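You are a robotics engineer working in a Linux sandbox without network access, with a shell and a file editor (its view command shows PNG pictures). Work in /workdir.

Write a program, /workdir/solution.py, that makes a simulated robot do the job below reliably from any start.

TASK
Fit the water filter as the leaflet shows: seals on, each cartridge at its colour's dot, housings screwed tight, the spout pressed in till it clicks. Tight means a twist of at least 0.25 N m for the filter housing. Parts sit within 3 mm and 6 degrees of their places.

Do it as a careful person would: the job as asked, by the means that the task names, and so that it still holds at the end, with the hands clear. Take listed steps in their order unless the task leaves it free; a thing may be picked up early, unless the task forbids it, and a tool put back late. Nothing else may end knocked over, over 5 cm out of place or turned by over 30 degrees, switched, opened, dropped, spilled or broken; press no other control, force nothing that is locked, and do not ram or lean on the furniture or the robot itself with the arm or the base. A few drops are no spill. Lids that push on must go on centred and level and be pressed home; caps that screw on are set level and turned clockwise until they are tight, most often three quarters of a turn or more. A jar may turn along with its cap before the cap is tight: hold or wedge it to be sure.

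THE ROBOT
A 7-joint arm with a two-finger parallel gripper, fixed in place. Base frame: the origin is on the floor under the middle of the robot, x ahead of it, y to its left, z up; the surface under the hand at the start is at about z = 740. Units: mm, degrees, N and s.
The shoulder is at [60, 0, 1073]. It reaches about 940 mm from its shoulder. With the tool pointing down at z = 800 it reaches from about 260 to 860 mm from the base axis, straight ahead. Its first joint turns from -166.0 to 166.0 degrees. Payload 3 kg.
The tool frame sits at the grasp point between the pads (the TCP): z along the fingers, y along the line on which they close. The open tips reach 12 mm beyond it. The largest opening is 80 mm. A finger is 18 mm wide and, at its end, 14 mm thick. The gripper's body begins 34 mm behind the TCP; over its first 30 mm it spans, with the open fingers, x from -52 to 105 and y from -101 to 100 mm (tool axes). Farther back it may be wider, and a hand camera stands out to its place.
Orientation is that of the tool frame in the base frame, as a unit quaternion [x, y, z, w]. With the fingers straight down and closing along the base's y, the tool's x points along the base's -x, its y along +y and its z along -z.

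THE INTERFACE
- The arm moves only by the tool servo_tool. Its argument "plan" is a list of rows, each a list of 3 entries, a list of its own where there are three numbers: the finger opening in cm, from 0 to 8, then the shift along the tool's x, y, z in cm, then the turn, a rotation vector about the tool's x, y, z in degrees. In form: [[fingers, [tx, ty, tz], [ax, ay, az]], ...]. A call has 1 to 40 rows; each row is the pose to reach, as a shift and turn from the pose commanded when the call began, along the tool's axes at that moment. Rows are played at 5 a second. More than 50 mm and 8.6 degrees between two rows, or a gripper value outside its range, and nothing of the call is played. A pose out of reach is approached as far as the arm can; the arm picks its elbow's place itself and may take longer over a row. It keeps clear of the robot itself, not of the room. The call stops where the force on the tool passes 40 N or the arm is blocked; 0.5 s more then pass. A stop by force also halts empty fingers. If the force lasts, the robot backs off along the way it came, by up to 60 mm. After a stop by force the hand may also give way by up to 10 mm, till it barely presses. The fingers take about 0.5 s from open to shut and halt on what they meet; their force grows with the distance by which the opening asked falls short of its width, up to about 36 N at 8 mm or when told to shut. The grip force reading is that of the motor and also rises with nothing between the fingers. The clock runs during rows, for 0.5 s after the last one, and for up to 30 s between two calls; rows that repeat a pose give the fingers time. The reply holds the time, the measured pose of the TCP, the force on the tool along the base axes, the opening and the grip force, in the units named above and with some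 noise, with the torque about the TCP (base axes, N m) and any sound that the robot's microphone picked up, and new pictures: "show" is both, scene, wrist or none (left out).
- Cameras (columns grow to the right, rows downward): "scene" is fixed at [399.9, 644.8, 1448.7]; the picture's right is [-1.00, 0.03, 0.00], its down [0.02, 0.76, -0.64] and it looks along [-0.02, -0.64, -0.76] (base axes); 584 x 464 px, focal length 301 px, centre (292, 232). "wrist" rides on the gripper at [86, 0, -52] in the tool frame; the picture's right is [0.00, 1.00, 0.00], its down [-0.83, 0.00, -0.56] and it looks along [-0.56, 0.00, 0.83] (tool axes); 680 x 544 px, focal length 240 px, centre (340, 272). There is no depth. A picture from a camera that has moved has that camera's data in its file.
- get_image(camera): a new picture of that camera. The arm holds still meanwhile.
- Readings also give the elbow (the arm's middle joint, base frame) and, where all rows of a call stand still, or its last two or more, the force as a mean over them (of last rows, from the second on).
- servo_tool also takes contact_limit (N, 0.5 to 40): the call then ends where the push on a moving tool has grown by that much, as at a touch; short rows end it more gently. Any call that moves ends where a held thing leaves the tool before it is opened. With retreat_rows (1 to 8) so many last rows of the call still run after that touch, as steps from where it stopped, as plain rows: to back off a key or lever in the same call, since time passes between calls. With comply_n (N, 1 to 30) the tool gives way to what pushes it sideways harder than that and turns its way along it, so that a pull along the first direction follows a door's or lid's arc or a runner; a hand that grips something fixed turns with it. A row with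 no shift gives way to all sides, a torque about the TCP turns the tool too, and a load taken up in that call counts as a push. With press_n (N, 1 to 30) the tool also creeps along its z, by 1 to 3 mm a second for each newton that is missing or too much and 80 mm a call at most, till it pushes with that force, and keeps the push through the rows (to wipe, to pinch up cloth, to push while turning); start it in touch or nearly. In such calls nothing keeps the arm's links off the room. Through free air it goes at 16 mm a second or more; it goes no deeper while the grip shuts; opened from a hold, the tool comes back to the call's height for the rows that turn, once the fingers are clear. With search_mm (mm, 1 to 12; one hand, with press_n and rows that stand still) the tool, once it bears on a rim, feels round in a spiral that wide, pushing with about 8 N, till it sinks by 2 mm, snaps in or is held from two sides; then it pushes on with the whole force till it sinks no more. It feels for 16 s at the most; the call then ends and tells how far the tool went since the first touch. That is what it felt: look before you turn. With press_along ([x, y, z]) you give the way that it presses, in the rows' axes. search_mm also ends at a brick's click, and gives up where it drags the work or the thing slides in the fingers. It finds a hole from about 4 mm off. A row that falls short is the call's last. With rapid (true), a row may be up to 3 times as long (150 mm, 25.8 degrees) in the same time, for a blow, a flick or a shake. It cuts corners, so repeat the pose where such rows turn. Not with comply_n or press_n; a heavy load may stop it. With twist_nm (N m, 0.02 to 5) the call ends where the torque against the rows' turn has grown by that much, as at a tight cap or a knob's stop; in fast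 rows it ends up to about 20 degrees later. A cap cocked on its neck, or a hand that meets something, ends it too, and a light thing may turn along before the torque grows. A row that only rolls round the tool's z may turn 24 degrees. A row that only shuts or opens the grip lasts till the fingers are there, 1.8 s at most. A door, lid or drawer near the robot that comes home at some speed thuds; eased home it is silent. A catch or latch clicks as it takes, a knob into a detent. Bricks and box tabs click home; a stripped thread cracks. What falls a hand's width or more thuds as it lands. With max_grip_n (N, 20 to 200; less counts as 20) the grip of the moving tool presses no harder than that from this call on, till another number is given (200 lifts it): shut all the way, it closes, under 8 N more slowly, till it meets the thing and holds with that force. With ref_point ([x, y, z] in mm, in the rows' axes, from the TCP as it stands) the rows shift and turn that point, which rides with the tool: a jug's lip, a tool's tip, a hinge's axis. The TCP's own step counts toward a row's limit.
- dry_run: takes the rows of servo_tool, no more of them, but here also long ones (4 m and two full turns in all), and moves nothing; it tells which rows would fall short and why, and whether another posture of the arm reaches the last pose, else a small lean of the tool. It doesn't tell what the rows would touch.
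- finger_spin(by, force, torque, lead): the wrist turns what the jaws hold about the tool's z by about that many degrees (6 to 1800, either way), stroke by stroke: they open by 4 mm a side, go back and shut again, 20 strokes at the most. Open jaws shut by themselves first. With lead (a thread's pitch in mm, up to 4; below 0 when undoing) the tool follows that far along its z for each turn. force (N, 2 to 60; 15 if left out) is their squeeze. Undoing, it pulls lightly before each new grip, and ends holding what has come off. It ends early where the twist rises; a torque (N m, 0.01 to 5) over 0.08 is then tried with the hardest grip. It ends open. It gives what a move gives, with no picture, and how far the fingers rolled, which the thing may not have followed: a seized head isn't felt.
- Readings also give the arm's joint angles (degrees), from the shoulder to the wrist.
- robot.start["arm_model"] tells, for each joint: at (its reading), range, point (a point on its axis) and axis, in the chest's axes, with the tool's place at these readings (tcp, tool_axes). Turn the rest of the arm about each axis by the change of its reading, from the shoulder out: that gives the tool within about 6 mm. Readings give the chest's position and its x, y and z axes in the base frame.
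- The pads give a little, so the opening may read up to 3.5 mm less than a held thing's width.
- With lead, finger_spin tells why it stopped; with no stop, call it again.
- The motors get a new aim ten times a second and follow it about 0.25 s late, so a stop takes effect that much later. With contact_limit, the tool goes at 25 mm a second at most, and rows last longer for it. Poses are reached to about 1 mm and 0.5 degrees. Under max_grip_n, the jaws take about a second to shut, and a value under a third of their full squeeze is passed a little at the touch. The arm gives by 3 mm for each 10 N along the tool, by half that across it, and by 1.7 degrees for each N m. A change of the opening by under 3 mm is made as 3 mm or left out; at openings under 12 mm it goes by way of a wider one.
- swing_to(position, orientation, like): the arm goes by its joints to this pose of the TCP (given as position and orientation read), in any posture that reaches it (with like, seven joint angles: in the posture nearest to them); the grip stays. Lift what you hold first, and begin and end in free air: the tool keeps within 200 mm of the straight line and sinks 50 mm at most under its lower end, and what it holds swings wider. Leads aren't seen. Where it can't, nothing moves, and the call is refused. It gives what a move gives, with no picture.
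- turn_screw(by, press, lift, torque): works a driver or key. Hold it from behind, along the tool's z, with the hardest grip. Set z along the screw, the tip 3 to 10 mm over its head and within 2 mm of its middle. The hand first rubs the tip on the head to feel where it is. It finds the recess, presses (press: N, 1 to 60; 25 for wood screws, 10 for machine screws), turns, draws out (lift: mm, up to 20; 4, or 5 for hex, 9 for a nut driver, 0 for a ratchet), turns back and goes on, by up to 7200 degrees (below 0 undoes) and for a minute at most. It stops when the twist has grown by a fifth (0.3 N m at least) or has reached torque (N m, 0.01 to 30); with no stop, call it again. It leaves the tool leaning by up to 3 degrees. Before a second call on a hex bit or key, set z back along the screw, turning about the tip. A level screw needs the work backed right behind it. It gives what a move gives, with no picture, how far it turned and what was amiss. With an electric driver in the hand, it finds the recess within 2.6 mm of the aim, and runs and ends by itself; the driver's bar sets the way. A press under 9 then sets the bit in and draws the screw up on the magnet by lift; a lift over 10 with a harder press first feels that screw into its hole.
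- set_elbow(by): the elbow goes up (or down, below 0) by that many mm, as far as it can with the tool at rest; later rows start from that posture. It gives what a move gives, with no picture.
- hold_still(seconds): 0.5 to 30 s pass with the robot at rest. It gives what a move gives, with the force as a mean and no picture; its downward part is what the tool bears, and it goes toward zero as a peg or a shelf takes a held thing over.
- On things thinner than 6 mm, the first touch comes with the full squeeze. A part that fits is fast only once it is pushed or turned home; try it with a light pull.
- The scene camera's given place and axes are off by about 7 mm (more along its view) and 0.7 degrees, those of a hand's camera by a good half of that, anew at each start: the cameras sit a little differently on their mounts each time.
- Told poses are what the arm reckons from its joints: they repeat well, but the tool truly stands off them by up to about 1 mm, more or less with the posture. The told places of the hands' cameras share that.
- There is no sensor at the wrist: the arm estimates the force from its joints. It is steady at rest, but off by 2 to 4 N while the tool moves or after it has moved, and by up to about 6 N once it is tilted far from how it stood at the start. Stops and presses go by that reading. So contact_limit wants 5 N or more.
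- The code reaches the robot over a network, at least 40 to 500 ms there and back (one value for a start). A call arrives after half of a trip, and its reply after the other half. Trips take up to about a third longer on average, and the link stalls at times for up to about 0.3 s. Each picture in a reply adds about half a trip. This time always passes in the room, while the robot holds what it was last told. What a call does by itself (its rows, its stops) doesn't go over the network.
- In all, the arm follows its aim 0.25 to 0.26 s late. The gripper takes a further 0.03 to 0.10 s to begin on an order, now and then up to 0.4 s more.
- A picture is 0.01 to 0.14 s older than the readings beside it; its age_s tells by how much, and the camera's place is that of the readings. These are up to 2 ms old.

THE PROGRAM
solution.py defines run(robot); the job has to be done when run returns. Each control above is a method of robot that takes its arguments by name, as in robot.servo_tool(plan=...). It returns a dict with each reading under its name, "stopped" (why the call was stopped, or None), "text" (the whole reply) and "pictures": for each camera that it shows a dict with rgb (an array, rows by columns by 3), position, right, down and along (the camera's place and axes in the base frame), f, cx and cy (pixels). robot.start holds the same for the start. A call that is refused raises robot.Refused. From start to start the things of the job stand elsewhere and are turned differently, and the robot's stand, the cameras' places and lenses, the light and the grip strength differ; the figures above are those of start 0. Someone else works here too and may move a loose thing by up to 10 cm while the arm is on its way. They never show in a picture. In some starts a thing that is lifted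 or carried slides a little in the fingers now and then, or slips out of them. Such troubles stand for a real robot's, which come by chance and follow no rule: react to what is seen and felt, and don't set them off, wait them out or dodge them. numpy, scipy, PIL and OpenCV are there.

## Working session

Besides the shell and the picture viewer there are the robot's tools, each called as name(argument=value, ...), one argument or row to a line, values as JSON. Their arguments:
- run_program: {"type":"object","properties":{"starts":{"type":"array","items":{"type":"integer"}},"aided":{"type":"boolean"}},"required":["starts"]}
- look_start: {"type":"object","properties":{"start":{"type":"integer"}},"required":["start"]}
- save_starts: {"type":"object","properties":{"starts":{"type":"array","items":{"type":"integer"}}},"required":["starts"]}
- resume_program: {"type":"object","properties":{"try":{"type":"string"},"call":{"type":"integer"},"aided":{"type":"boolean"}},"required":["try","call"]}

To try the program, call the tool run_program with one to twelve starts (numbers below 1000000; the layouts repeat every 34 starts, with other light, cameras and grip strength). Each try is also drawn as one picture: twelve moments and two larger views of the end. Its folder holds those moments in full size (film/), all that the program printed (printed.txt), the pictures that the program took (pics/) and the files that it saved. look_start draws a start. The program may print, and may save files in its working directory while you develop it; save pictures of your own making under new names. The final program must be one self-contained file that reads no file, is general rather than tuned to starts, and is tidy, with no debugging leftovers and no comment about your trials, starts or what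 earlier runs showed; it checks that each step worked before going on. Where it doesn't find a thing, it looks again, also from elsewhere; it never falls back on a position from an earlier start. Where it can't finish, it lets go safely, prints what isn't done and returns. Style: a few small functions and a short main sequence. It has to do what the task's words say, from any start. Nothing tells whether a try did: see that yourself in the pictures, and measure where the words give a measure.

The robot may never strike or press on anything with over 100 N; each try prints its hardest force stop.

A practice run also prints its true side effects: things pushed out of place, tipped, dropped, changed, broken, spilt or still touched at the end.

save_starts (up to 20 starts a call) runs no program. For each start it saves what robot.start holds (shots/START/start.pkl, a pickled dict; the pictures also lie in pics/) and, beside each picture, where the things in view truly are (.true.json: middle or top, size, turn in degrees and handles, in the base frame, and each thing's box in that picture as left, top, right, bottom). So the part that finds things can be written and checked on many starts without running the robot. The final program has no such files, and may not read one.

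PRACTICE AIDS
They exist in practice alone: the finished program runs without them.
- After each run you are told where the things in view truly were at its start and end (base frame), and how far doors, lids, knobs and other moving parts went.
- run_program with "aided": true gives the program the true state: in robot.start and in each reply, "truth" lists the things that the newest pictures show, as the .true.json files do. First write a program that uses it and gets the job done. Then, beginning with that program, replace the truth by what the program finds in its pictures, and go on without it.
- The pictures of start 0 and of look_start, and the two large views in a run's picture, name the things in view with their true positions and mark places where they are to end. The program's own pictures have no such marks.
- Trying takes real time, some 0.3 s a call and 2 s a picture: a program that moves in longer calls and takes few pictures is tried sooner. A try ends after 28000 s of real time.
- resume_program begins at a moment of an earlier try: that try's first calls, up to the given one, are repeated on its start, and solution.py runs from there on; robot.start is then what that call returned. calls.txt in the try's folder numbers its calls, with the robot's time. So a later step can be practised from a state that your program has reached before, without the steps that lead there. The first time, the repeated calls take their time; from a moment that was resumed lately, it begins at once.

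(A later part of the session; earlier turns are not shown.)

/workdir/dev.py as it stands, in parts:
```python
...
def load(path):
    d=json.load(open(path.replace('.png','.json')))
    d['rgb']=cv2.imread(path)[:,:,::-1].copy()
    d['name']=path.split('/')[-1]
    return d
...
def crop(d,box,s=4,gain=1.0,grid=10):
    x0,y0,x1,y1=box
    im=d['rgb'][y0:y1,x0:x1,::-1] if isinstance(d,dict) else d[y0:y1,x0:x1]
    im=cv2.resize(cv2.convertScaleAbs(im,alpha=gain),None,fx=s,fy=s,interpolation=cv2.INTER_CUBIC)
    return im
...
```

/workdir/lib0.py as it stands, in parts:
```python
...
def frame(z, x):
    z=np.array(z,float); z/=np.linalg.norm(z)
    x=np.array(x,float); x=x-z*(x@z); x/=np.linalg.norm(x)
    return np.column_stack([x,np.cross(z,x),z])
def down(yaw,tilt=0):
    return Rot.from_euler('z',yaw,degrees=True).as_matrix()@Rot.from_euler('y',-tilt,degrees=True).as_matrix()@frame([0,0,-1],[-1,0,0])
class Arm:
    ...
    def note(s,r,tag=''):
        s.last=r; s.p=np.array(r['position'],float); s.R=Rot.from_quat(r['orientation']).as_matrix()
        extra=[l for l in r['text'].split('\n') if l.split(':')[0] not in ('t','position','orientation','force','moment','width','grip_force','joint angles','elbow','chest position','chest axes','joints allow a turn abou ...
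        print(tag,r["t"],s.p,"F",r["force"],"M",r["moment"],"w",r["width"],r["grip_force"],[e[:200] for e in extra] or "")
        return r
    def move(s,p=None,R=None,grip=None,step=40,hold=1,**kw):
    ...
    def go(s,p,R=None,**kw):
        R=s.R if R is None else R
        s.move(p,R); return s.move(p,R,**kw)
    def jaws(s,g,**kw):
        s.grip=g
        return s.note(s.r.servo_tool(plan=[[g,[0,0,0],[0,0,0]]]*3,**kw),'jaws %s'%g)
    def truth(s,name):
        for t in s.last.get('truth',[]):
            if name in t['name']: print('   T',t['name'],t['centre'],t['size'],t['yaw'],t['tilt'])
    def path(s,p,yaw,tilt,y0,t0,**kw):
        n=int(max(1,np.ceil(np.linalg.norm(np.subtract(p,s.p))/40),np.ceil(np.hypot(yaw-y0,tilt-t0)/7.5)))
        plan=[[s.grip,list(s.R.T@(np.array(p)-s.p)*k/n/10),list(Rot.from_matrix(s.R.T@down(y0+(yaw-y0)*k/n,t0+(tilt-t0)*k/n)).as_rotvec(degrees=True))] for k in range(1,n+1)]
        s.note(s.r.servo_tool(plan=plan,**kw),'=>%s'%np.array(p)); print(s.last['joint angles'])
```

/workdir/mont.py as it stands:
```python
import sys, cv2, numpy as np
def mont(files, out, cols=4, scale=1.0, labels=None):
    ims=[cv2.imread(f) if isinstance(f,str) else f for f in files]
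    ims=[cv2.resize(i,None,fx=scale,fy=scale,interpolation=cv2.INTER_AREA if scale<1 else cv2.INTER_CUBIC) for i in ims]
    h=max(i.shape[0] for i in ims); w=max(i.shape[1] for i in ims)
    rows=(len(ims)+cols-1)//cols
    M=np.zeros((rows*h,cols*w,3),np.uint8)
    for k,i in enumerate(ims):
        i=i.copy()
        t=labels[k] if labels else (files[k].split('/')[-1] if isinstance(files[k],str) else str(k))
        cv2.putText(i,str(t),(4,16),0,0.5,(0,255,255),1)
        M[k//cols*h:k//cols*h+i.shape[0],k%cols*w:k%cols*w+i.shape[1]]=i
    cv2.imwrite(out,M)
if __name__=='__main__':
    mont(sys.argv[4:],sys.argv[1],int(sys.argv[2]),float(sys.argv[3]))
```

View /workdir/v/a.png

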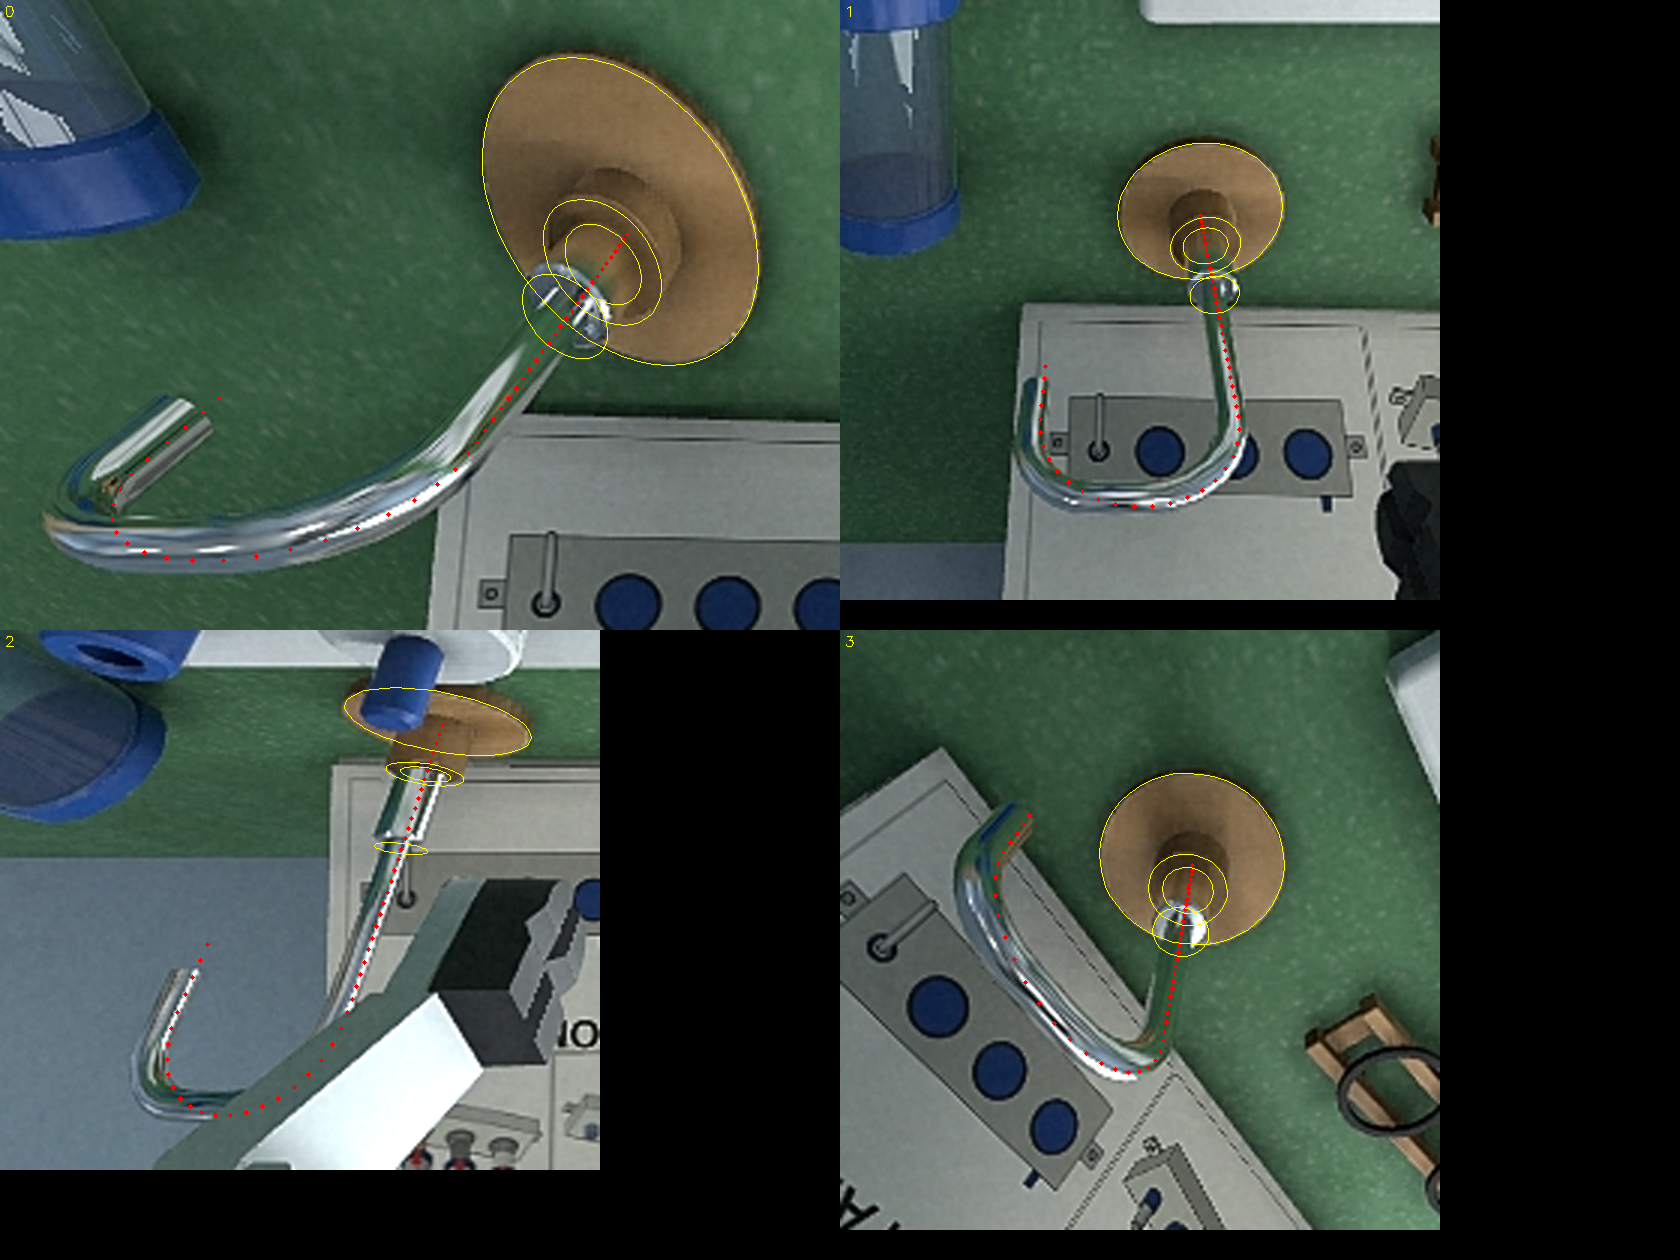

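```bash
cd /workdir; tail -1 runs/011_start0/calls.txt; cat lib0.py > solution.py; cat >> solution.py <<'E'
def run(robot):
    a=Arm(robot,3)
    R=down(-89)
    a.path([773.5,24,960],-89,0,0,0)
    a.go([773.5,24,920],R,show='wrist'); a.truth('leaf')
    a.move([773.5,24,858],R,step=6,contact_limit=8,show='both'); a.truth('spout')
    a.jaws(0,max_grip_n=200,show='wrist'); a.truth('spout')
    a.move(a.p+[0,0,40],step=5,show='wrist'); a.truth('spout')
    a.move(a.p+[0,0,150]); 
    a.path([600,30,1050],0,0,-89,0)
    a.path([637.7,35,1050],180,0,0,0)
    R=down(180); p=np.array([637.7-4.5,35,0])
    a.go(p+[0,0,930],R,show='both'); a.truth('spout')
    a.go(p+[0,0,908],R,show='wrist'); a.truth('spout')
    a.move(p+[0,0,875],R,step=1.5,contact_limit=6,show='wrist'); a.truth('spout')
E
```

```text
85 205.5 s servo_tool
```

resume_program(
  try="runs/011_start0",
  call=85,
  aided=true,
)

```text
start 0: the program ran to its end; ended at 237 s after 14 calls; force stops 0; side effects: wf spout is still touched; picture: runs/012_start0/film.png
truly, at the start (base frame, mm): black seal middle [727.0, 327.0, 754.0], turned -81.0 degrees; white cartridge middle [641.0, 460.0, 775.0], turned 84.0 degrees; black seal middle [739.0, 247.0, 754.0], turned -81.0 degrees; black cartridge middle [596.0, 398.0, 775.0], turned 103.0 degrees; black seal middle [751.0, 168.0, 754.0], turned -81.0 degrees; orange cartridge middle [423.0, 302.0, 775.0], turned -91.0 degrees; filter housing middle [455.0, -57.0, 767.0], turned 119.0 degrees; filter housing middle [633.0, -210.0, 767.0], turned -90.0 degrees; filter housing middle [710.0, -90.0, 767.0], turned -6.0 degrees; spout middle [774.0, 0.0, 818.0], turned 1.0 degrees
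truly, at the end (base frame, mm): black seal middle [727.0, 327.0, 754.0], turned -81.0 degrees; white cartridge middle [641.0, 460.0, 775.0], turned 84.0 degrees; black seal middle [637.0, 190.0, 772.0], turned -91.0 degrees; black cartridge middle [638.0, 190.0, 821.0], turned 105.0 degrees; black seal middle [751.0, 168.0, 754.0], turned -81.0 degrees; orange cartridge middle [423.0, 302.0, 775.0], turned -91.0 degrees; filter housing middle [638.0, 190.0, 825.0], turned 176.0 degrees; filter housing middle [633.0, -210.0, 767.0], turned -90.0 degrees; filter housing middle [710.0, -90.0, 767.0], turned -6.0 degrees; spout middle [609.0, 35.0, 842.0], turned -90.0 degrees; spout stand middle [774.0, 29.0, 754.0], turned -90.0 degrees; seal rest middle [739.0, 248.0, 746.0], turned -81.0 degrees; leaflet middle [927.0, 157.0, 873.0], turned -92.0 degrees
.2  23.5 959.6] F [2.3, 1.1, -1.0] M [-0.14, 0.29, 0.13] w 30.6 0.0 
[13.4, 36.5, -15.0, 83.4, 10.4, 61.3, 85.3]
->[773.5  24.  920. ] 209.4 [772.9  23.7 920.1] F [1.3, 0.2, -0.9] M [-0.03, 0.17, 0.09] w 30.6 0.1 
->[773.5  24.  920. ] 210.4 [773.5  24.7 920. ] F [1.4, -0.2, -0.4] M [0.04, 0.11, -0.04] w 30.6 0.0 
   T leaflet [927.0, 157.0, 873.0] [420.0, 193.0, 265.0] -92.0 0
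->[773.5  24.  858. ] 213.7 [773.6  23.4 857.7] F [0.3, -0.4, -0.5] M [-0.06, -0.03, 0.16] w 30.6 0.1 
   T spout [774.0, 0.0, 818.0] [18.0, 74.0, 141.0] 1.0 1
   T spout stand [773.0, 29.0, 754.0] [70.0, 70.0, 28.0] -89.0 0
jaws 0 215.1 [773.7  23.5 858. ] F [0.5, -0.3, -0.2] M [-0.06, -0.03, 0.18] w 9.0 35.6 ['mean force: [0.4, -0.22, -0.35]']
   T spout [774.0, 0.0, 818.0] [18.0, 74.0, 141.0] 0.0 1
   T spout stand [774.0, 29.0, 754.0] [70.0, 70.0, 28.0] -90.0 0
->[773.7  23.5 898. ] 217.5 [773.8  23.7 898.1] F [1.3, -0.3, -1.4] M [0.0, 0.09, -0.03] w 9.0 36.2 
   T spout [774.0, 0.0, 858.0] [18.0, 74.0, 141.0] 0.0 1
   T spout stand [774.0, 29.0, 754.0] [70.0, 70.0, 28.0] -90.0 0
->[ 773.8   23.7 1048.1] 219.1 [ 773.5   23.1 1047.7] F [0.9, 1.2, -0.7] M [-0.14, 0.11, -0.06] w 9.0 35.7 
=>[ 600   30 1050] 222.0 [ 600.1   30.1 1049.5] F [0.8, 1.1, 0.2] M [-0.22, 0.13, -0.08] w 9.0 35.9 
[10.8, 0.2, -7.6, 121.5, 0.1, 58.5, 3.2]
=>[ 637.7   35.  1050. ] 227.4 [ 638.    35.3 1051.5] F [2.1, 0.8, -0.9] M [-0.24, 0.18, 0.01] w 9.0 35.9 
[5.6, 6.2, -2.2, 113.7, 0.2, 59.8, -176.7]
->[633.2  35.  930. ] 229.0 [632.8  35.  929.8] F [0.9, -0.5, 0.2] M [0.06, 0.06, 0.02] w 9.0 36.0 
->[633.2  35.  930. ] 229.9 [634.1  35.2 929.8] F [1.3, 0.2, 0.5] M [-0.14, 0.1, -0.03] w 9.0 36.2 
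   T spout [610.0, 35.0, 890.0] [18.0, 74.0, 141.0] -90.0 1
   T spout stand [774.0, 29.0, 754.0] [70.0, 70.0, 28.0] -90.0 0
->[633.2  35.  908. ] 230.9 [632.5  35.2 908.3] F [0.8, 1.4, 0.3] M [-0.24, 0.14, 0.0] w 9.0 35.9 
->[633.2  35.  908. ] 231.9 [633.5  35.1 907.7] F [0.8, 1.5, 0.3] M [-0.34, 0.09, 0.02] w 9.0 35.4 
   T spout [610.0, 35.0, 868.0] [18.0, 74.0, 141.0] -90.0 2
   T spout stand [774.0, 29.0, 754.0] [70.0, 70.0, 28.0] -90.0 0
->[633.2  35.  875. ] 236.9 [633.6  34.7 881.3] F [1.3, -0.6, 1.0] M [0.08, 0.1, 0.19] w 9.0 36.4 ["stopped in row 22: the force on the tool changed by as much as was asked; the commanded pose now lies on the row's line, as far along as the tool got"]
   T spout [609.0, 35.0, 842.0] [18.0, 74.0, 141.0] -90.0 0
   T spout stand [774.0, 29.0, 754.0] [70.0, 70.0, 28.0] -90.0 0
```

```bash
cd /workdir; python3 - <<'E'
from dev import *
from mont import mont
W=sorted(glob.glob('runs/012_start0/pics/*wrist.png'));S=sorted(glob.glob('runs/012_start0/pics/*scene.png'))
mont([crop(load(f),(230,120,450,500),1.4,1.4) for f in W[-7:]]+[crop(load(f),(40,60,300,380),1.4,1.2) for f in S[-2:]],'v/a.png',5)
E
tail -1 runs/012_start0/calls.txt; cat lib0.py > solution.py; cat >> solution.py <<'E'
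def run(robot):
    a=Arm(robot,0)
    for f in (10,15,20,25,30):
        a.note(robot.servo_tool(plan=[[0,[0,0,0],[0,0,0]]]*8,press_n=f,show='wrist'),'press %d'%f); a.truth('spout'); print(a.last.keys())
        if 'click' in a.last['text']: break
    a.move(a.p+[0,0,8],step=1,contact_limit=5,show='wrist'); a.truth('spout')
E
```

```text
99 236.9 s servo_tool
```

View /workdir/v/a.png

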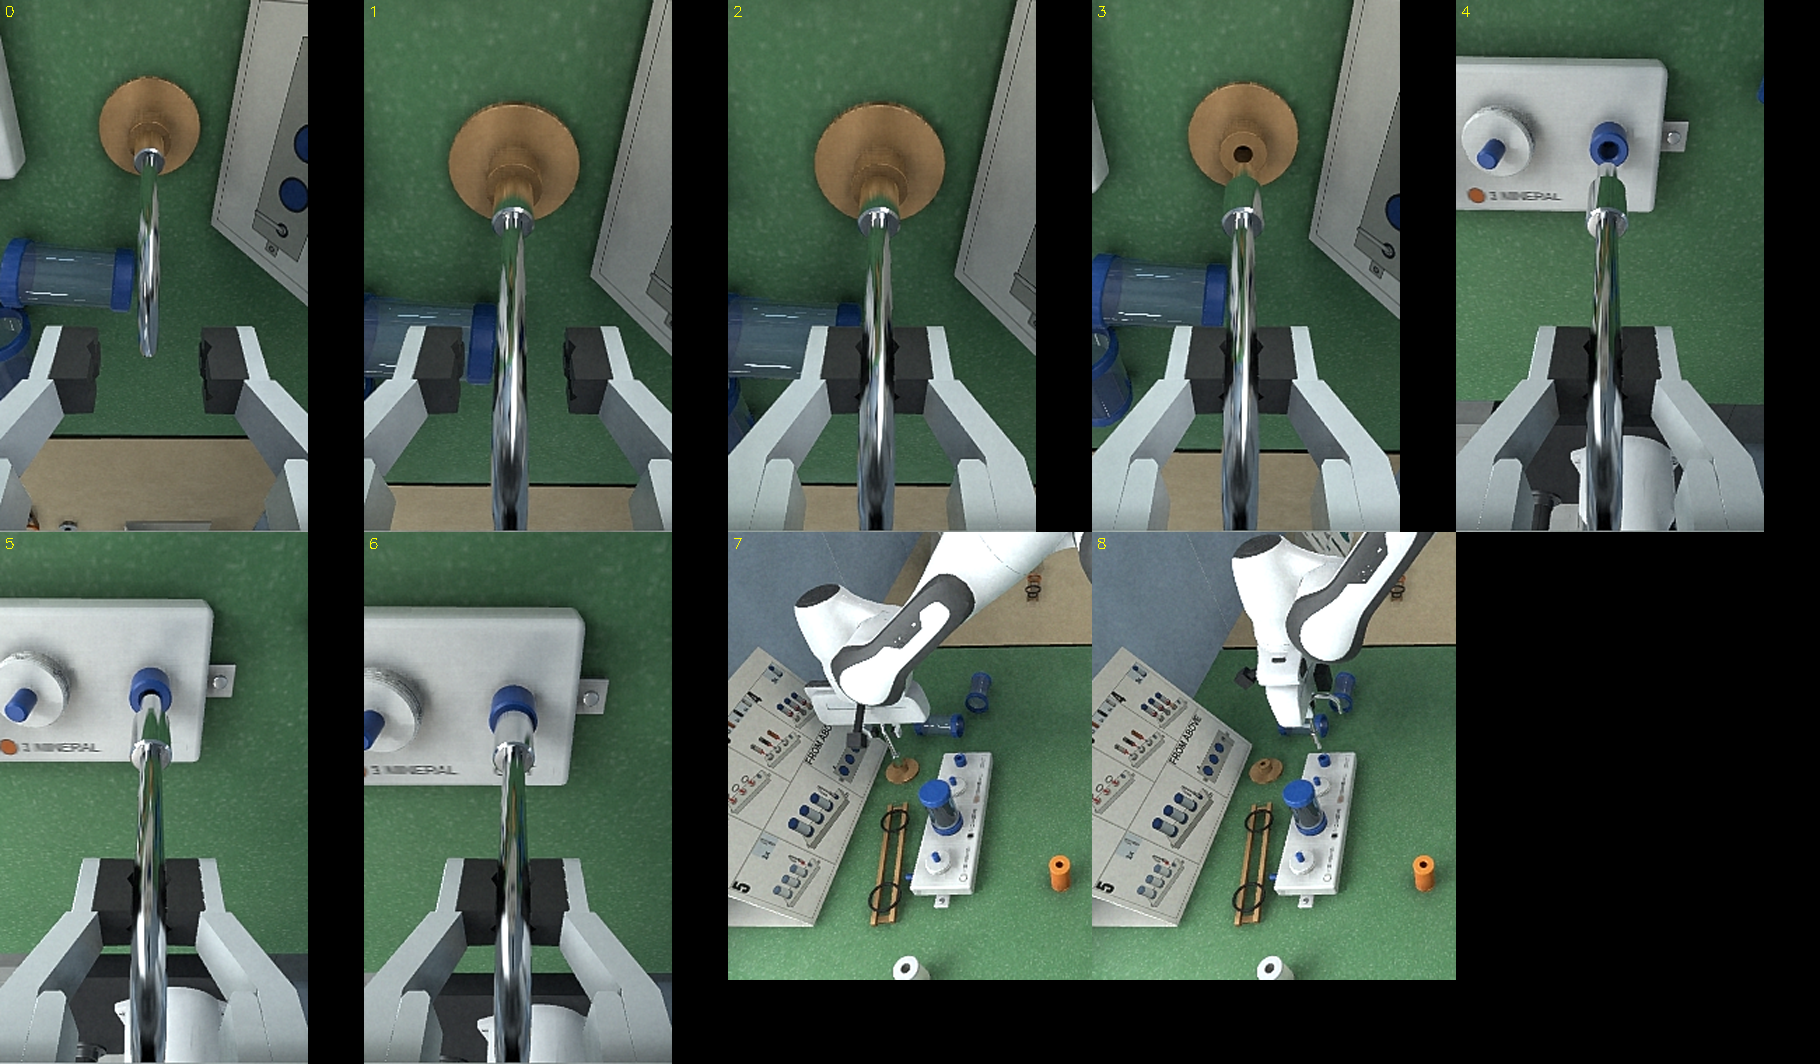

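resume_program(
  try="runs/012_start0",
  call=99,
  aided=true,
)

```text
start 0: the program ran to its end; ended at 250 s after 6 calls; force stops 0; side effects: wf spout is still touched; picture: runs/013_start0/film.png
truly, at the start (base frame, mm): black seal middle [727.0, 327.0, 754.0], turned -81.0 degrees; white cartridge middle [641.0, 460.0, 775.0], turned 84.0 degrees; black seal middle [739.0, 247.0, 754.0], turned -81.0 degrees; black cartridge middle [596.0, 398.0, 775.0], turned 103.0 degrees; black seal middle [751.0, 168.0, 754.0], turned -81.0 degrees; orange cartridge middle [423.0, 302.0, 775.0], turned -91.0 degrees; filter housing middle [455.0, -57.0, 767.0], turned 119.0 degrees; filter housing middle [633.0, -210.0, 767.0], turned -90.0 degrees; filter housing middle [710.0, -90.0, 767.0], turned -6.0 degrees; spout middle [774.0, 0.0, 818.0], turned 1.0 degrees
truly, at the end (base frame, mm): black seal middle [727.0, 327.0, 754.0], turned -81.0 degrees; white cartridge middle [641.0, 460.0, 775.0], turned 84.0 degrees; black seal middle [637.0, 190.0, 772.0], turned -91.0 degrees; black cartridge middle [638.0, 190.0, 821.0], turned 105.0 degrees; black seal middle [751.0, 168.0, 754.0], turned -81.0 degrees; orange cartridge middle [423.0, 302.0, 775.0], turned -91.0 degrees; filter housing middle [638.0, 190.0, 825.0], turned 176.0 degrees; filter housing middle [633.0, -210.0, 767.0], turned -90.0 degrees; filter housing middle [710.0, -90.0, 767.0], turned -6.0 degrees; spout middle [610.0, 35.0, 841.0], turned -90.0 degrees; spout stand middle [774.0, 29.0, 754.0], turned -90.0 degrees; seal rest middle [739.0, 248.0, 746.0], turned -81.0 degrees; leaflet middle [927.0, 157.0, 873.0], turned -92.0 degrees
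0, 754.0] [70.0, 70.0, 28.0] -90.0 0
dict_keys(['stopped', 'text', 't', 'position', 'orientation', 'force', 'mean force', 'moment', 'width', 'grip_force', 'joint angles', 'elbow', "joints allow a turn about the tool's z of", 'chest position', 'chest axes', 'truth', 'pictures'])
press 15 241.3 [634.6  34.8 881. ] F [-0.3, -0.5, 15.6] M [0.08, 0.25, 0.15] w 9.0 36.0 ['mean force: [-0.52, -0.56, 14.19]']
   T spout [610.0, 35.0, 841.0] [18.0, 74.0, 141.0] -90.0 0
   T spout stand [774.0, 29.0, 754.0] [70.0, 70.0, 28.0] -90.0 0
dict_keys(['stopped', 'text', 't', 'position', 'orientation', 'force', 'mean force', 'moment', 'width', 'grip_force', 'joint angles', 'elbow', "joints allow a turn about the tool's z of", 'chest position', 'chest axes', 'truth', 'pictures'])
press 20 243.5 [635.4  35.1 880.8] F [-1.5, -0.3, 19.3] M [0.05, 0.31, 0.07] w 9.0 35.5 ['mean force: [-1.85, -0.28, 19.05]']
   T spout [610.0, 35.0, 842.0] [18.0, 74.0, 141.0] -90.0 0
   T spout stand [774.0, 29.0, 754.0] [70.0, 70.0, 28.0] -90.0 0
dict_keys(['stopped', 'text', 't', 'position', 'orientation', 'force', 'mean force', 'moment', 'width', 'grip_force', 'joint angles', 'elbow', "joints allow a turn about the tool's z of", 'chest position', 'chest axes', 'truth', 'pictures'])
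press 25 245.7 [634.5  35.3 880. ] F [-3.3, 1.8, 23.6] M [-0.06, 0.14, 0.06] w 9.0 36.2 ['mean force: [-3.67, 1.27, 23.43]', 'heard: snap']
   T spout [610.0, 35.0, 841.0] [18.0, 74.0, 141.0] -90.0 0
   T spout stand [774.0, 29.0, 754.0] [70.0, 70.0, 28.0] -90.0 0
dict_keys(['stopped', 'text', 't', 'position', 'orientation', 'force', 'mean force', 'moment', 'width', 'grip_force', 'joint angles', 'elbow', "joints allow a turn about the tool's z of", 'chest position', 'chest axes', 'heard', 'truth', 'pictures'])
press 30 247.9 [634.6  35.4 880. ] F [-6.0, 1.6, 29.5] M [-0.06, 0.08, 0.07] w 9.0 36.3 ['mean force: [-5.76, 1.71, 29.29]']
   T spout [610.0, 35.0, 841.0] [18.0, 74.0, 141.0] -90.0 0
   T spout stand [774.0, 29.0, 754.0] [70.0, 70.0, 28.0] -90.0 0
dict_keys(['stopped', 'text', 't', 'position', 'orientation', 'force', 'mean force', 'moment', 'width', 'grip_force', 'joint angles', 'elbow', "joints allow a turn about the tool's z of", 'chest position', 'chest axes', 'truth', 'pictures'])
->[634.6  35.4 888. ] 250.3 [634.5  35.3 879.9] F [0.4, 2.1, 13.1] M [-0.06, -0.03, 0.07] w 9.0 36.0 
   T spout [610.0, 35.0, 841.0] [18.0, 74.0, 141.0] -90.0 0
   T spout stand [774.0, 29.0, 754.0] [70.0, 70.0, 28.0] -90.0 0
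```

```bash
cd /workdir; python3 - <<'E'
import pickle, numpy as np
from scipy.spatial.transform import Rotation as Rot
from dev import truth
np.set_printoptions(precision=1,suppress=True,linewidth=150)
s=pickle.load(open('shots/0/start.pkl','rb')); M=s['arm_model']
def fk(q):
    R=np.eye(3); t=np.zeros(3)
    for a,p,d in zip(M['axis'],M['point'],np.subtract(q,M['at'])):
        r=Rot.from_rotvec(np.array(a)*d,degrees=True).as_matrix()
        t=t+R@(p-r@p); R=R@r
    return R@M['tcp']+t+s['chest position'], R@np.array(M['tool_axes']).T
L=pickle.load(open('runs/005_start0/log.pkl','rb'))
print(np.array([fk(r['joint angles'])[0]-r['position'] for p,R,r in L]).T)
print(np.array([Rot.from_matrix(fk(r['joint angles'])[1].T@Rot.from_quat(r['orientation']).as_matrix()).magnitude()*57 for p,R,r in L]))
print({tuple(t['foot_top_z']) for i in range(34) for t in truth(i) if 'cart' in t['name']})
print({str(pickle.load(open(f'shots/{i}/start.pkl','rb'))['arm_model']['range']) for i in range(34)})
print([pickle.load(open(f'shots/{i}/start.pkl','rb'))['joint angles'] for i in range(1,34,6)])
E
cat lib0.py > solution.py; cat >> solution.py <<'E'
def run(robot):
    a=Arm(robot,8); LOG=[robot.start]
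    for az in (-35,0,25):
        R=down(az); p=np.array([60+460*np.cos(np.radians(az)),460*np.sin(np.radians(az)),1040])
        a.note(robot.swing_to(position=list(p),orientation=list(Rot.from_matrix(R).as_quat()),like=[az,0,0,130,0,50,0])); print(a.last['joint angles'])
        LOG.append(a.move(p,R,show='wrist'))
    c=np.array(robot.start['pictures']['scene']['position']); d=c-[500,0,1150]
    R=frame([d[0]*.3,d[1],d[2]-200],[0,0,1]) if abs(d[1])>0 else R
    try:
        a.note(robot.swing_to(position=[520,0,1120],orientation=list(Rot.from_matrix(frame([d[0]*.7,d[1],-200],[0,0,-1])).as_quat())))
        robot.get_image(camera='wrist')
    except robot.Refused as e: print(e)
    pickle.dump([{k:v for k,v in r.items() if k!='pictures'} for r in LOG],open('log.pkl','wb'))
E
```

```text
[[ 0.2 -0.3 -0.4  0.3  0.  -0.2  0.3  0.2  0.2 -0.2  0.2  0.3  0.7 -0.3  0.2 -0.2  0.1 -0.1 -0.   0.2 -0.5 -0.4 -0.4 -0.4  0.2  0.1  0.2  0.2  0.1
   0.1 -0.   0.3  0.2 -0.   0.5  0.1  0.  -0.1  0.2 -0.1]
 [-0.4 -0.1  0.6 -0.  -0.4  0.2  0.2 -0.3  0.5 -0.  -0.3  0.3 -0.9  0.6  0.2 -0.1  0.1 -0.3  0.2  0.4 -0.4 -0.4 -0.4 -0.4  0.5  0.3  0.5  0.5  0.3
   0.3  0.6 -0.3  0.9  0.3 -0.2  0.1 -0.2 -0.3  0.4  0.1]
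 [-0.3 -0.9 -0.2  0.5 -0.3 -0.3 -0.4 -0.4 -0.3 -0.3 -0.  -0.1 -0.2  0.2  0.1  0.  -0.4 -0.5 -0.1  0.2 -0.8 -0.8 -0.8 -0.7  0.3 -0.4  0.2  0.2 -0.4
  -0.5  0.3 -0.2 -0.2 -0.1  0.4  0.4  0.2 -0.5 -0.1 -0. ]]
[0.1 0.1 0.1 0.1 0.1 0.1 0.1 0.  0.1 0.1 0.  0.1 0.1 0.1 0.1 0.1 0.  0.2 0.  0.1 0.2 0.2 0.2 0.2 0.1 0.1 0.1 0.1 0.1 0.1 0.2 0.1 0.1 0.1 0.2 0.1 0.1
 0.1 0.1 0.1]
{(740.0, 810.0)}
{'[[-164.0, 164.0], [-99.0, 99.0], [-164.0, 164.0], [6.0, 174.0], [-164.0, 164.0], [-33.0, 179.0], [-209.0, 119.0]]'}
[[42.9, -7.2, 0.1, 134.4, 0.0, 52.8, 42.9], [13.6, -39.6, -3.5, 153.5, -2.4, 66.1, 11.8], [47.7, -35.5, -10.6, 146.5, -6.7, 68.5, 41.5], [-20.6, -43.5, -15.5, 150.2, -11.2, 72.5, -28.7], [9.3, -27.9, 1.4, 141.3, 0.8, 66.6, 10.3], [-64.6, -9.3, -1.7, 134.3, -0.3, 55.0, -66.1]]
```

run_program(
  starts=[1,2,4,8,13,30],
  aided=true,
)

```text
start 1: the program ran to its end; ended at 17 s after 8 calls; force stops 0; side effects: none; picture: runs/014_start1/film.png
truly, at the start (base frame, mm): black seal middle [787.0, 219.0, 754.0], turned -94.0 degrees; white cartridge middle [539.0, 395.0, 775.0], turned -154.0 degrees; black seal middle [781.0, 140.0, 754.0], turned -94.0 degrees; black cartridge middle [722.0, 303.0, 775.0], turned 169.0 degrees; black seal middle [775.0, 60.0, 754.0], turned -94.0 degrees; orange cartridge middle [433.0, 203.0, 775.0], turned -19.0 degrees; filter housing middle [441.0, -174.0, 767.0], turned -173.0 degrees; filter housing middle [532.0, -344.0, 767.0], turned -10.0 degrees; filter housing middle [677.0, -261.0, 767.0], turned -85.0 degrees; spout middle [760.0, -146.0, 818.0], turned 18.0 degrees
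truly, at the end (base frame, mm): black seal middle [787.0, 219.0, 754.0], turned -94.0 degrees; white cartridge middle [539.0, 395.0, 775.0], turned -154.0 degrees; black seal middle [781.0, 140.0, 754.0], turned -94.0 degrees; black cartridge middle [722.0, 303.0, 775.0], turned 169.0 degrees; black seal middle [775.0, 60.0, 754.0], turned -94.0 degrees; orange cartridge middle [433.0, 203.0, 775.0], turned -19.0 degrees; filter housing middle [441.0, -174.0, 767.0], turned -173.0 degrees; filter housing middle [532.0, -344.0, 767.0], turned -10.0 degrees; filter housing middle [677.0, -261.0, 767.0], turned -85.0 degrees; spout middle [760.0, -146.0, 818.0], turned 18.0 degrees
 0.0 [ 415.   331.1 1023.4] F [0.0, 0.0, 0.0] M [0.0, 0.0, 0.0] w 79.9 0.1 
 3.2 [ 436.7 -264.5 1039.6] F [0.8, 0.3, -0.1] M [-0.05, 0.18, -0.03] w 79.9 0.0 
[-33.9, -12.7, -1.1, 137.7, -0.3, 55.2, 0.4]
->[ 436.81 -263.85 1040.  ] 4.7 [ 437.4 -263.1 1040.6] F [0.2, 0.5, -1.0] M [-0.04, 0.05, -0.08] w 79.9 0.1 
 7.2 [ 520.2    0.5 1039.7] F [0.7, -1.7, -0.4] M [0.21, 0.06, -0.04] w 79.9 0.0 
[-0.7, -12.8, 0.7, 137.7, 0.5, 55.1, -0.4]
->[ 520.    0. 1040.] 8.6 [ 519.5   -0.7 1040. ] F [0.8, -0.8, -0.5] M [0.2, 0.11, -0.06] w 79.9 0.0 
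 10.7 [ 476.5  195.2 1039.9] F [1.1, -1.6, -0.3] M [0.28, 0.05, -0.13] w 79.9 0.0 
[24.6, -12.9, 0.5, 137.9, -0.2, 55.0, 0.2]
->[ 476.9  194.4 1040. ] 12.1 [ 476.7  193.5 1039.7] F [-0.2, -0.1, -0.4] M [0.01, 0.0, -0.05] w 79.9 0.0 
 16.6 [ 520.4   -0.8 1120.1] F [-0.2, 1.4, 2.9] M [0.37, -0.24, -0.13] w 79.9 0.0

start 2: the program ran to its end; ended at 16 s after 8 calls; force stops 0; side effects: none; picture: runs/014_start2/film.png
truly, at the start (base frame, mm): black seal middle [833.0, -225.0, 754.0], turned -132.0 degrees; white cartridge middle [845.0, -34.0, 775.0], turned 66.0 degrees; black seal middle [779.0, -285.0, 754.0], turned -132.0 degrees; black cartridge middle [911.0, -83.0, 775.0], turned 88.0 degrees; black seal middle [726.0, -344.0, 754.0], turned -132.0 degrees; orange cartridge middle [680.0, -45.0, 775.0], turned 5.0 degrees; filter housing middle [447.0, -280.0, 767.0], turned 57.0 degrees; filter housing middle [419.0, -447.0, 790.0], turned -145.0 degrees; filter housing middle [526.0, -542.0, 767.0], turned 67.0 degrees; spout middle [608.0, -432.0, 818.0], turned -60.0 degrees
truly, at the end (base frame, mm): black seal middle [833.0, -225.0, 754.0], turned -132.0 degrees; white cartridge middle [845.0, -34.0, 775.0], turned 66.0 degrees; black seal middle [779.0, -285.0, 754.0], turned -132.0 degrees; black cartridge middle [911.0, -83.0, 775.0], turned 88.0 degrees; black seal middle [726.0, -344.0, 754.0], turned -132.0 degrees; orange cartridge middle [680.0, -45.0, 775.0], turned 5.0 degrees; filter housing middle [447.0, -280.0, 767.0], turned 57.0 degrees; filter housing middle [419.0, -447.0, 790.0], turned -145.0 degrees; filter housing middle [526.0, -542.0, 767.0], turned 67.0 degrees; spout middle [608.0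, -432.0, 818.0], turned -60.0 degrees
 0.0 [ 170.6 -400.  1107.8] F [0.0, 0.0, 0.0] M [0.0, 0.0, 0.0] w 80.1 0.1 
 2.7 [ 437.1 -263.4 1039.5] F [-0.8, 0.0, -0.6] M [0.05, -0.2, 0.03] w 80.1 0.1 
[-34.1, -12.8, -0.9, 137.8, -0.1, 55.1, 0.1]
->[ 436.81 -263.85 1040.  ] 4.0 [ 436.8 -263.7 1040.7] F [-0.3, 0.0, -0.5] M [0.11, -0.12, -0.14] w 80.1 0.0 
 6.2 [ 519.7    0.6 1040. ] F [-2.0, 1.4, -0.4] M [-0.05, -0.28, -0.01] w 80.1 0.2 
[-0.3, -12.9, 0.3, 137.8, 0.1, 55.1, -0.2]
->[ 520.    0. 1040.] 7.5 [ 520.3   -0.6 1040.3] F [-1.8, 0.7, 0.0] M [0.04, -0.26, -0.08] w 80.1 0.1 
 9.5 [ 476.4  195.4 1040. ] F [-0.1, 0.3, -0.4] M [0.18, -0.25, -0.02] w 80.1 0.1 
[23.6, -12.9, 1.4, 137.9, 0.6, 55.0, -0.4]
->[ 476.9  194.4 1040. ] 10.8 [ 477.5  193.8 1039.8] F [-0.4, 0.0, -0.8] M [0.03, -0.02, -0.02] w 80.1 0.1 
 15.2 [ 520.    -0.3 1119.8] F [0.7, -0.2, 1.8] M [0.36, 0.11, -0.27] w 80.1 0.0

start 4: the program ran to its end; ended at 13 s after 8 calls; force stops 0; side effects: none; picture: runs/014_start4/film.png
truly, at the start (base frame, mm): black seal middle [513.0, -541.0, 754.0], turned -128.0 degrees; white cartridge middle [622.0, -276.0, 775.0], turned 60.0 degrees; black seal middle [464.0, -604.0, 754.0], turned -128.0 degrees; black cartridge middle [583.0, -447.0, 775.0], turned 50.0 degrees; black seal middle [415.0, -668.0, 754.0], turned -128.0 degrees; orange cartridge middle [389.0, -280.0, 775.0], turned 104.0 degrees; filter housing middle [116.0, -595.0, 767.0], turned -50.0 degrees; filter housing middle [118.0, -768.0, 767.0], turned -34.0 degrees; filter housing middle [205.0, -745.0, 790.0], turned -135.0 degrees; spout middle [307.0, -766.0, 818.0], turned -57.0 degrees; seal rest middle [464.0, -604.0, 746.0], turned -128.0 degrees
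truly, at the end (base frame, mm): black seal middle [513.0, -541.0, 754.0], turned -128.0 degrees; white cartridge middle [622.0, -276.0, 775.0], turned 60.0 degrees; black seal middle [464.0, -604.0, 754.0], turned -128.0 degrees; black cartridge middle [583.0, -447.0, 775.0], turned 50.0 degrees; black seal middle [415.0, -668.0, 754.0], turned -128.0 degrees; orange cartridge middle [389.0, -280.0, 775.0], turned 104.0 degrees; filter housing middle [116.0, -595.0, 767.0], turned -50.0 degrees; filter housing middle [118.0, -768.0, 767.0], turned -34.0 degrees; filter housing middle [205.0, -745.0, 790.0], turned -135.0 degrees; spout middle [307.0, -766.0, 818.0], turned -57.0 degrees
 0.0 [ 199.4 -396.3 1023.8] F [0.0, 0.0, 0.0] M [0.0, 0.0, 0.0] w 79.9 0.1 
 2.5 [ 437.2 -263.5 1040.1] F [1.9, -2.0, -1.5] M [0.12, 0.16, -0.07] w 79.9 0.2 
[-34.7, -12.8, -0.1, 137.7, -0.4, 55.3, 0.2]
->[ 436.81 -263.85 1040.  ] 3.5 [ 436.4 -264.6 1040.3] F [2.4, -1.3, -1.4] M [0.08, 0.27, -0.11] w 79.9 0.1 
 5.4 [ 520.     0.6 1039.7] F [3.0, 0.1, -1.7] M [-0.04, 0.46, -0.02] w 79.9 0.0 
[-0.5, -13.0, 0.6, 138.0, 0.2, 54.8, 0.1]
->[ 520.    0. 1040.] 6.4 [ 519.9    0.  1040.8] F [2.5, 1.2, -1.2] M [-0.09, 0.4, 0.06] w 79.9 0.2 
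 8.0 [ 475.8  195.3 1039.3] F [1.2, -0.1, -1.2] M [0.12, 0.29, -0.11] w 79.9 0.0 
[23.8, -13.0, 1.4, 138.0, 0.0, 54.9, 0.0]
->[ 476.9  194.4 1040. ] 9.0 [ 477.6  193.5 1041. ] F [0.4, -0.2, -1.7] M [0.1, 0.19, -0.06] w 79.9 0.1 
 12.8 [ 520.1   -0.  1120.1] F [-1.7, 5.1, -1.6] M [-0.13, 0.11, 0.16] w 79.9 0.1

start 8: the program ran to its end; ended at 13 s after 8 calls; force stops 0; side effects: none; picture: runs/014_start8/film.png
truly, at the start (base frame, mm): black seal middle [748.0, 299.0, 754.0], turned -97.0 degrees; white cartridge middle [542.0, 508.0, 775.0], turned 145.0 degrees; black seal middle [739.0, 220.0, 754.0], turned -97.0 degrees; black cartridge middle [620.0, 422.0, 775.0], turned -149.0 degrees; black seal middle [730.0, 140.0, 754.0], turned -97.0 degrees; orange cartridge middle [456.0, 389.0, 775.0], turned 96.0 degrees; filter housing middle [568.0, -56.0, 767.0], turned -149.0 degrees; filter housing middle [575.0, -205.0, 767.0], turned -78.0 degrees; filter housing middle [764.0, -182.0, 767.0], turned 93.0 degrees; spout middle [751.0, -15.0, 818.0], turned 12.0 degrees
truly, at the end (base frame, mm): black seal middle [748.0, 299.0, 754.0], turned -97.0 degrees; white cartridge middle [542.0, 508.0, 775.0], turned 145.0 degrees; black seal middle [739.0, 220.0, 754.0], turned -97.0 degrees; black cartridge middle [620.0, 422.0, 775.0], turned -149.0 degrees; black seal middle [730.0, 140.0, 754.0], turned -97.0 degrees; orange cartridge middle [456.0, 389.0, 775.0], turned 96.0 degrees; filter housing middle [568.0, -56.0, 767.0], turned -149.0 degrees; filter housing middle [575.0, -205.0, 767.0], turned -78.0 degrees; filter housing middle [764.0, -182.0, 767.0], turned 93.0 degrees; spout middle [751.0, -15.0, 818.0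], turned 12.0 degrees; spout stand middle [745.0, 14.0, 754.0], turned -78.0 degrees
 0.0 [ 358.5  114.6 1108.7] F [0.0, 0.0, 0.0] M [0.0, 0.0, 0.0] w 79.9 0.0 
 2.7 [ 436.7 -264.3 1040. ] F [0.6, 0.8, 0.9] M [-0.13, 0.17, 0.1] w 79.9 0.1 
[-33.7, -12.9, -1.3, 137.9, -0.2, 54.9, 0.1]
->[ 436.81 -263.85 1040.  ] 3.6 [ 437.  -263.8 1040.2] F [0.6, 0.8, 0.9] M [-0.13, 0.15, 0.1] w 79.9 0.0 
 5.5 [ 520.2    0.4 1040. ] F [-0.5, -0.1, 0.5] M [0.03, -0.12, 0.08] w 79.9 0.0 
[-0.3, -12.8, 0.3, 137.8, 0.1, 55.1, -0.2]
->[ 520.    0. 1040.] 6.5 [ 520.3   -0.1 1040. ] F [-0.4, -0.2, 0.6] M [0.03, -0.11, 0.08] w 79.9 0.1 
 8.1 [ 476.8  194.7 1040.2] F [1.4, 0.6, 0.9] M [-0.02, -0.05, 0.04] w 79.9 0.1 
[23.7, -13.0, 1.3, 138.0, 0.4, 54.8, -0.2]
->[ 476.9  194.4 1040. ] 9.1 [ 477.6  194.4 1040.1] F [-0.1, 1.0, 1.0] M [-0.09, -0.09, 0.06] w 79.9 0.0 
 12.7 [ 520.4   -0.4 1120. ] F [-1.2, 3.1, -1.1] M [-0.35, -0.21, 0.3] w 79.9 0.1

start 13: the program ran to its end; ended at 13 s after 8 calls; force stops 0; side effects: none; picture: runs/014_start13/film.png
truly, at the start (base frame, mm): black seal middle [768.0, 454.0, 754.0], turned -109.0 degrees; white cartridge middle [648.0, 675.0, 775.0], turned 20.0 degrees; black seal middle [742.0, 378.0, 754.0], turned -109.0 degrees; black cartridge middle [705.0, 594.0, 775.0], turned 120.0 degrees; black seal middle [715.0, 303.0, 754.0], turned -109.0 degrees; orange cartridge middle [530.0, 583.0, 775.0], turned -159.0 degrees; filter housing middle [453.0, 81.0, 767.0], turned 73.0 degrees; filter housing middle [618.0, -139.0, 767.0], turned -135.0 degrees; filter housing middle [717.0, -4.0, 767.0], turned -128.0 degrees; spout middle [749.0, 113.0, 818.0], turned 2.0 degrees
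truly, at the end (base frame, mm): black seal middle [768.0, 454.0, 754.0], turned -109.0 degrees; white cartridge middle [648.0, 675.0, 775.0], turned 20.0 degrees; black seal middle [742.0, 378.0, 754.0], turned -109.0 degrees; black cartridge middle [705.0, 594.0, 775.0], turned 120.0 degrees; black seal middle [715.0, 303.0, 754.0], turned -109.0 degrees; orange cartridge middle [530.0, 583.0, 775.0], turned -159.0 degrees; filter housing middle [453.0, 81.0, 767.0], turned 73.0 degrees; filter housing middle [618.0, -139.0, 767.0], turned -135.0 degrees; filter housing middle [717.0, -4.0, 767.0], turned -128.0 degrees; spout middle [749.0, 113.0, 818.0], turned 2.0 degrees
 0.0 [ 355.1  210.8 1107.1] F [0.0, 0.0, 0.0] M [0.0, 0.0, 0.0] w 80.0 0.2 
 3.1 [ 436.4 -264.1 1039.6] F [-0.2, 1.4, 0.9] M [-0.27, -0.06, -0.09] w 80.0 0.0 
[-33.7, -12.8, -1.3, 137.9, -0.2, 55.0, 0.1]
->[ 436.81 -263.85 1040.  ] 4.0 [ 436.8 -263.8 1040.9] F [0.1, 1.0, 0.8] M [-0.25, 0.0, -0.09] w 80.0 0.1 
 6.0 [ 519.4    0.2 1039.8] F [0.5, 1.2, -0.6] M [-0.05, -0.03, 0.05] w 80.0 0.0 
[-0.5, -13.0, 0.5, 138.1, 0.2, 54.8, -0.2]
->[ 520.    0. 1040.] 6.9 [ 520.8    0.3 1039.6] F [-0.3, 1.5, -0.1] M [-0.09, -0.17, 0.0] w 80.0 0.0 
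 8.5 [ 476.1  195.  1040.3] F [0.3, 0.5, -1.0] M [-0.12, 0.12, -0.08] w 80.0 0.1 
[23.7, -13.0, 1.3, 137.9, 0.4, 55.0, -0.2]
->[ 476.9  194.4 1040. ] 9.5 [ 477.5  193.4 1040. ] F [-0.5, 0.4, -1.7] M [-0.12, 0.04, -0.07] w 80.0 0.0 
 12.6 [ 519.8    0.1 1119.9] F [-1.1, 1.8, -2.1] M [0.03, -0.14, -0.23] w 80.0 0.1

start 30: the program ran to its end; ended at 20 s after 8 calls; force stops 0; side effects: none; picture: runs/014_start30/film.png
truly, at the start (base frame, mm): black seal middle [39.0, 803.0, 754.0], turned -9.0 degrees; white cartridge middle [-119.0, 635.0, 775.0], turned 90.0 degrees; black seal middle [118.0, 792.0, 754.0], turned -9.0 degrees; black cartridge middle [-51.0, 750.0, 775.0], turned 124.0 degrees; black seal middle [197.0, 780.0, 754.0], turned -9.0 degrees; orange cartridge middle [32.0, 598.0, 775.0], turned -26.0 degrees; filter housing middle [376.0, 446.0, 767.0], turned 94.0 degrees; filter housing middle [488.0, 618.0, 767.0], turned 116.0 degrees; filter housing middle [468.0, 735.0, 790.0], turned 9.0 degrees; spout middle [354.0, 793.0, 818.0], turned 88.0 degrees
truly, at the end (base frame, mm): black seal middle [39.0, 803.0, 754.0], turned -9.0 degrees; white cartridge middle [-119.0, 635.0, 775.0], turned 90.0 degrees; black seal middle [118.0, 792.0, 754.0], turned -9.0 degrees; black cartridge middle [-51.0, 750.0, 775.0], turned 124.0 degrees; black seal middle [197.0, 780.0, 754.0], turned -9.0 degrees; orange cartridge middle [32.0, 598.0, 775.0], turned -26.0 degrees; filter housing middle [376.0, 446.0, 767.0], turned 94.0 degrees; filter housing middle [488.0, 618.0, 767.0], turned 116.0 degrees; filter housing middle [468.0, 735.0, 790.0], turned 9.0 degrees; spout middle [354.0, 793.0, 818.0], turned 88.0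 degrees
 0.0 [ 147.7  356.9 1091.8] F [0.0, 0.0, 0.0] M [0.0, 0.0, 0.0] w 80.2 0.1 
 4.0 [ 436.9 -264.2 1039.8] F [2.2, 2.5, -1.6] M [-0.17, 0.29, 0.09] w 80.2 0.0 
[-33.5, -12.7, -1.5, 137.6, -0.4, 55.3, 0.0]
->[ 436.81 -263.85 1040.  ] 5.3 [ 436.6 -263.4 1039.9] F [-0.6, 0.7, -0.8] M [0.01, -0.03, 0.02] w 80.2 0.0 
 8.3 [ 519.9   -0.6 1039.6] F [0.0, 1.5, -0.1] M [-0.09, -0.06, 0.06] w 80.2 0.1 
[-0.7, -12.8, 0.6, 137.8, 0.0, 55.2, -0.1]
->[ 520.    0. 1040.] 10.3 [ 520.2    0.7 1040.5] F [-1.0, 1.7, 0.9] M [-0.12, -0.29, -0.05] w 80.2 0.1 
 13.0 [ 477.8  193.2 1040. ] F [-0.2, 0.4, 0.9] M [-0.04, -0.01, 0.02] w 80.2 0.1 
[21.6, -12.9, 3.1, 137.8, 1.1, 55.0, -1.0]
->[ 476.9  194.4 1040. ] 15.0 [ 476.4  195.7 1039.7] F [-0.8, 2.3, -0.2] M [-0.24, -0.18, 0.02] w 80.2 0.1 
 19.4 [ 519.9    0.1 1120.4] F [2.4, 3.8, 1.6] M [0.1, -0.08, 0.12] w 80.2 0.1
```

```bash
cd /workdir; ls runs | tail -6; python3 - <<'E'
from dev import *
from mont import mont
ims=[]
for r in sorted(glob.glob('runs/*'))[-6:]:
    W=sorted(glob.glob(r+'/pics/*wrist.png'))[1:]
    ims+=W+[np.zeros((544,680,3),np.uint8)]*(4-len(W))
mont(ims,'v/a.png',4,.6)
E
```

```text
014_start1
014_start13
014_start2
014_start30
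014_start4
014_start8
```

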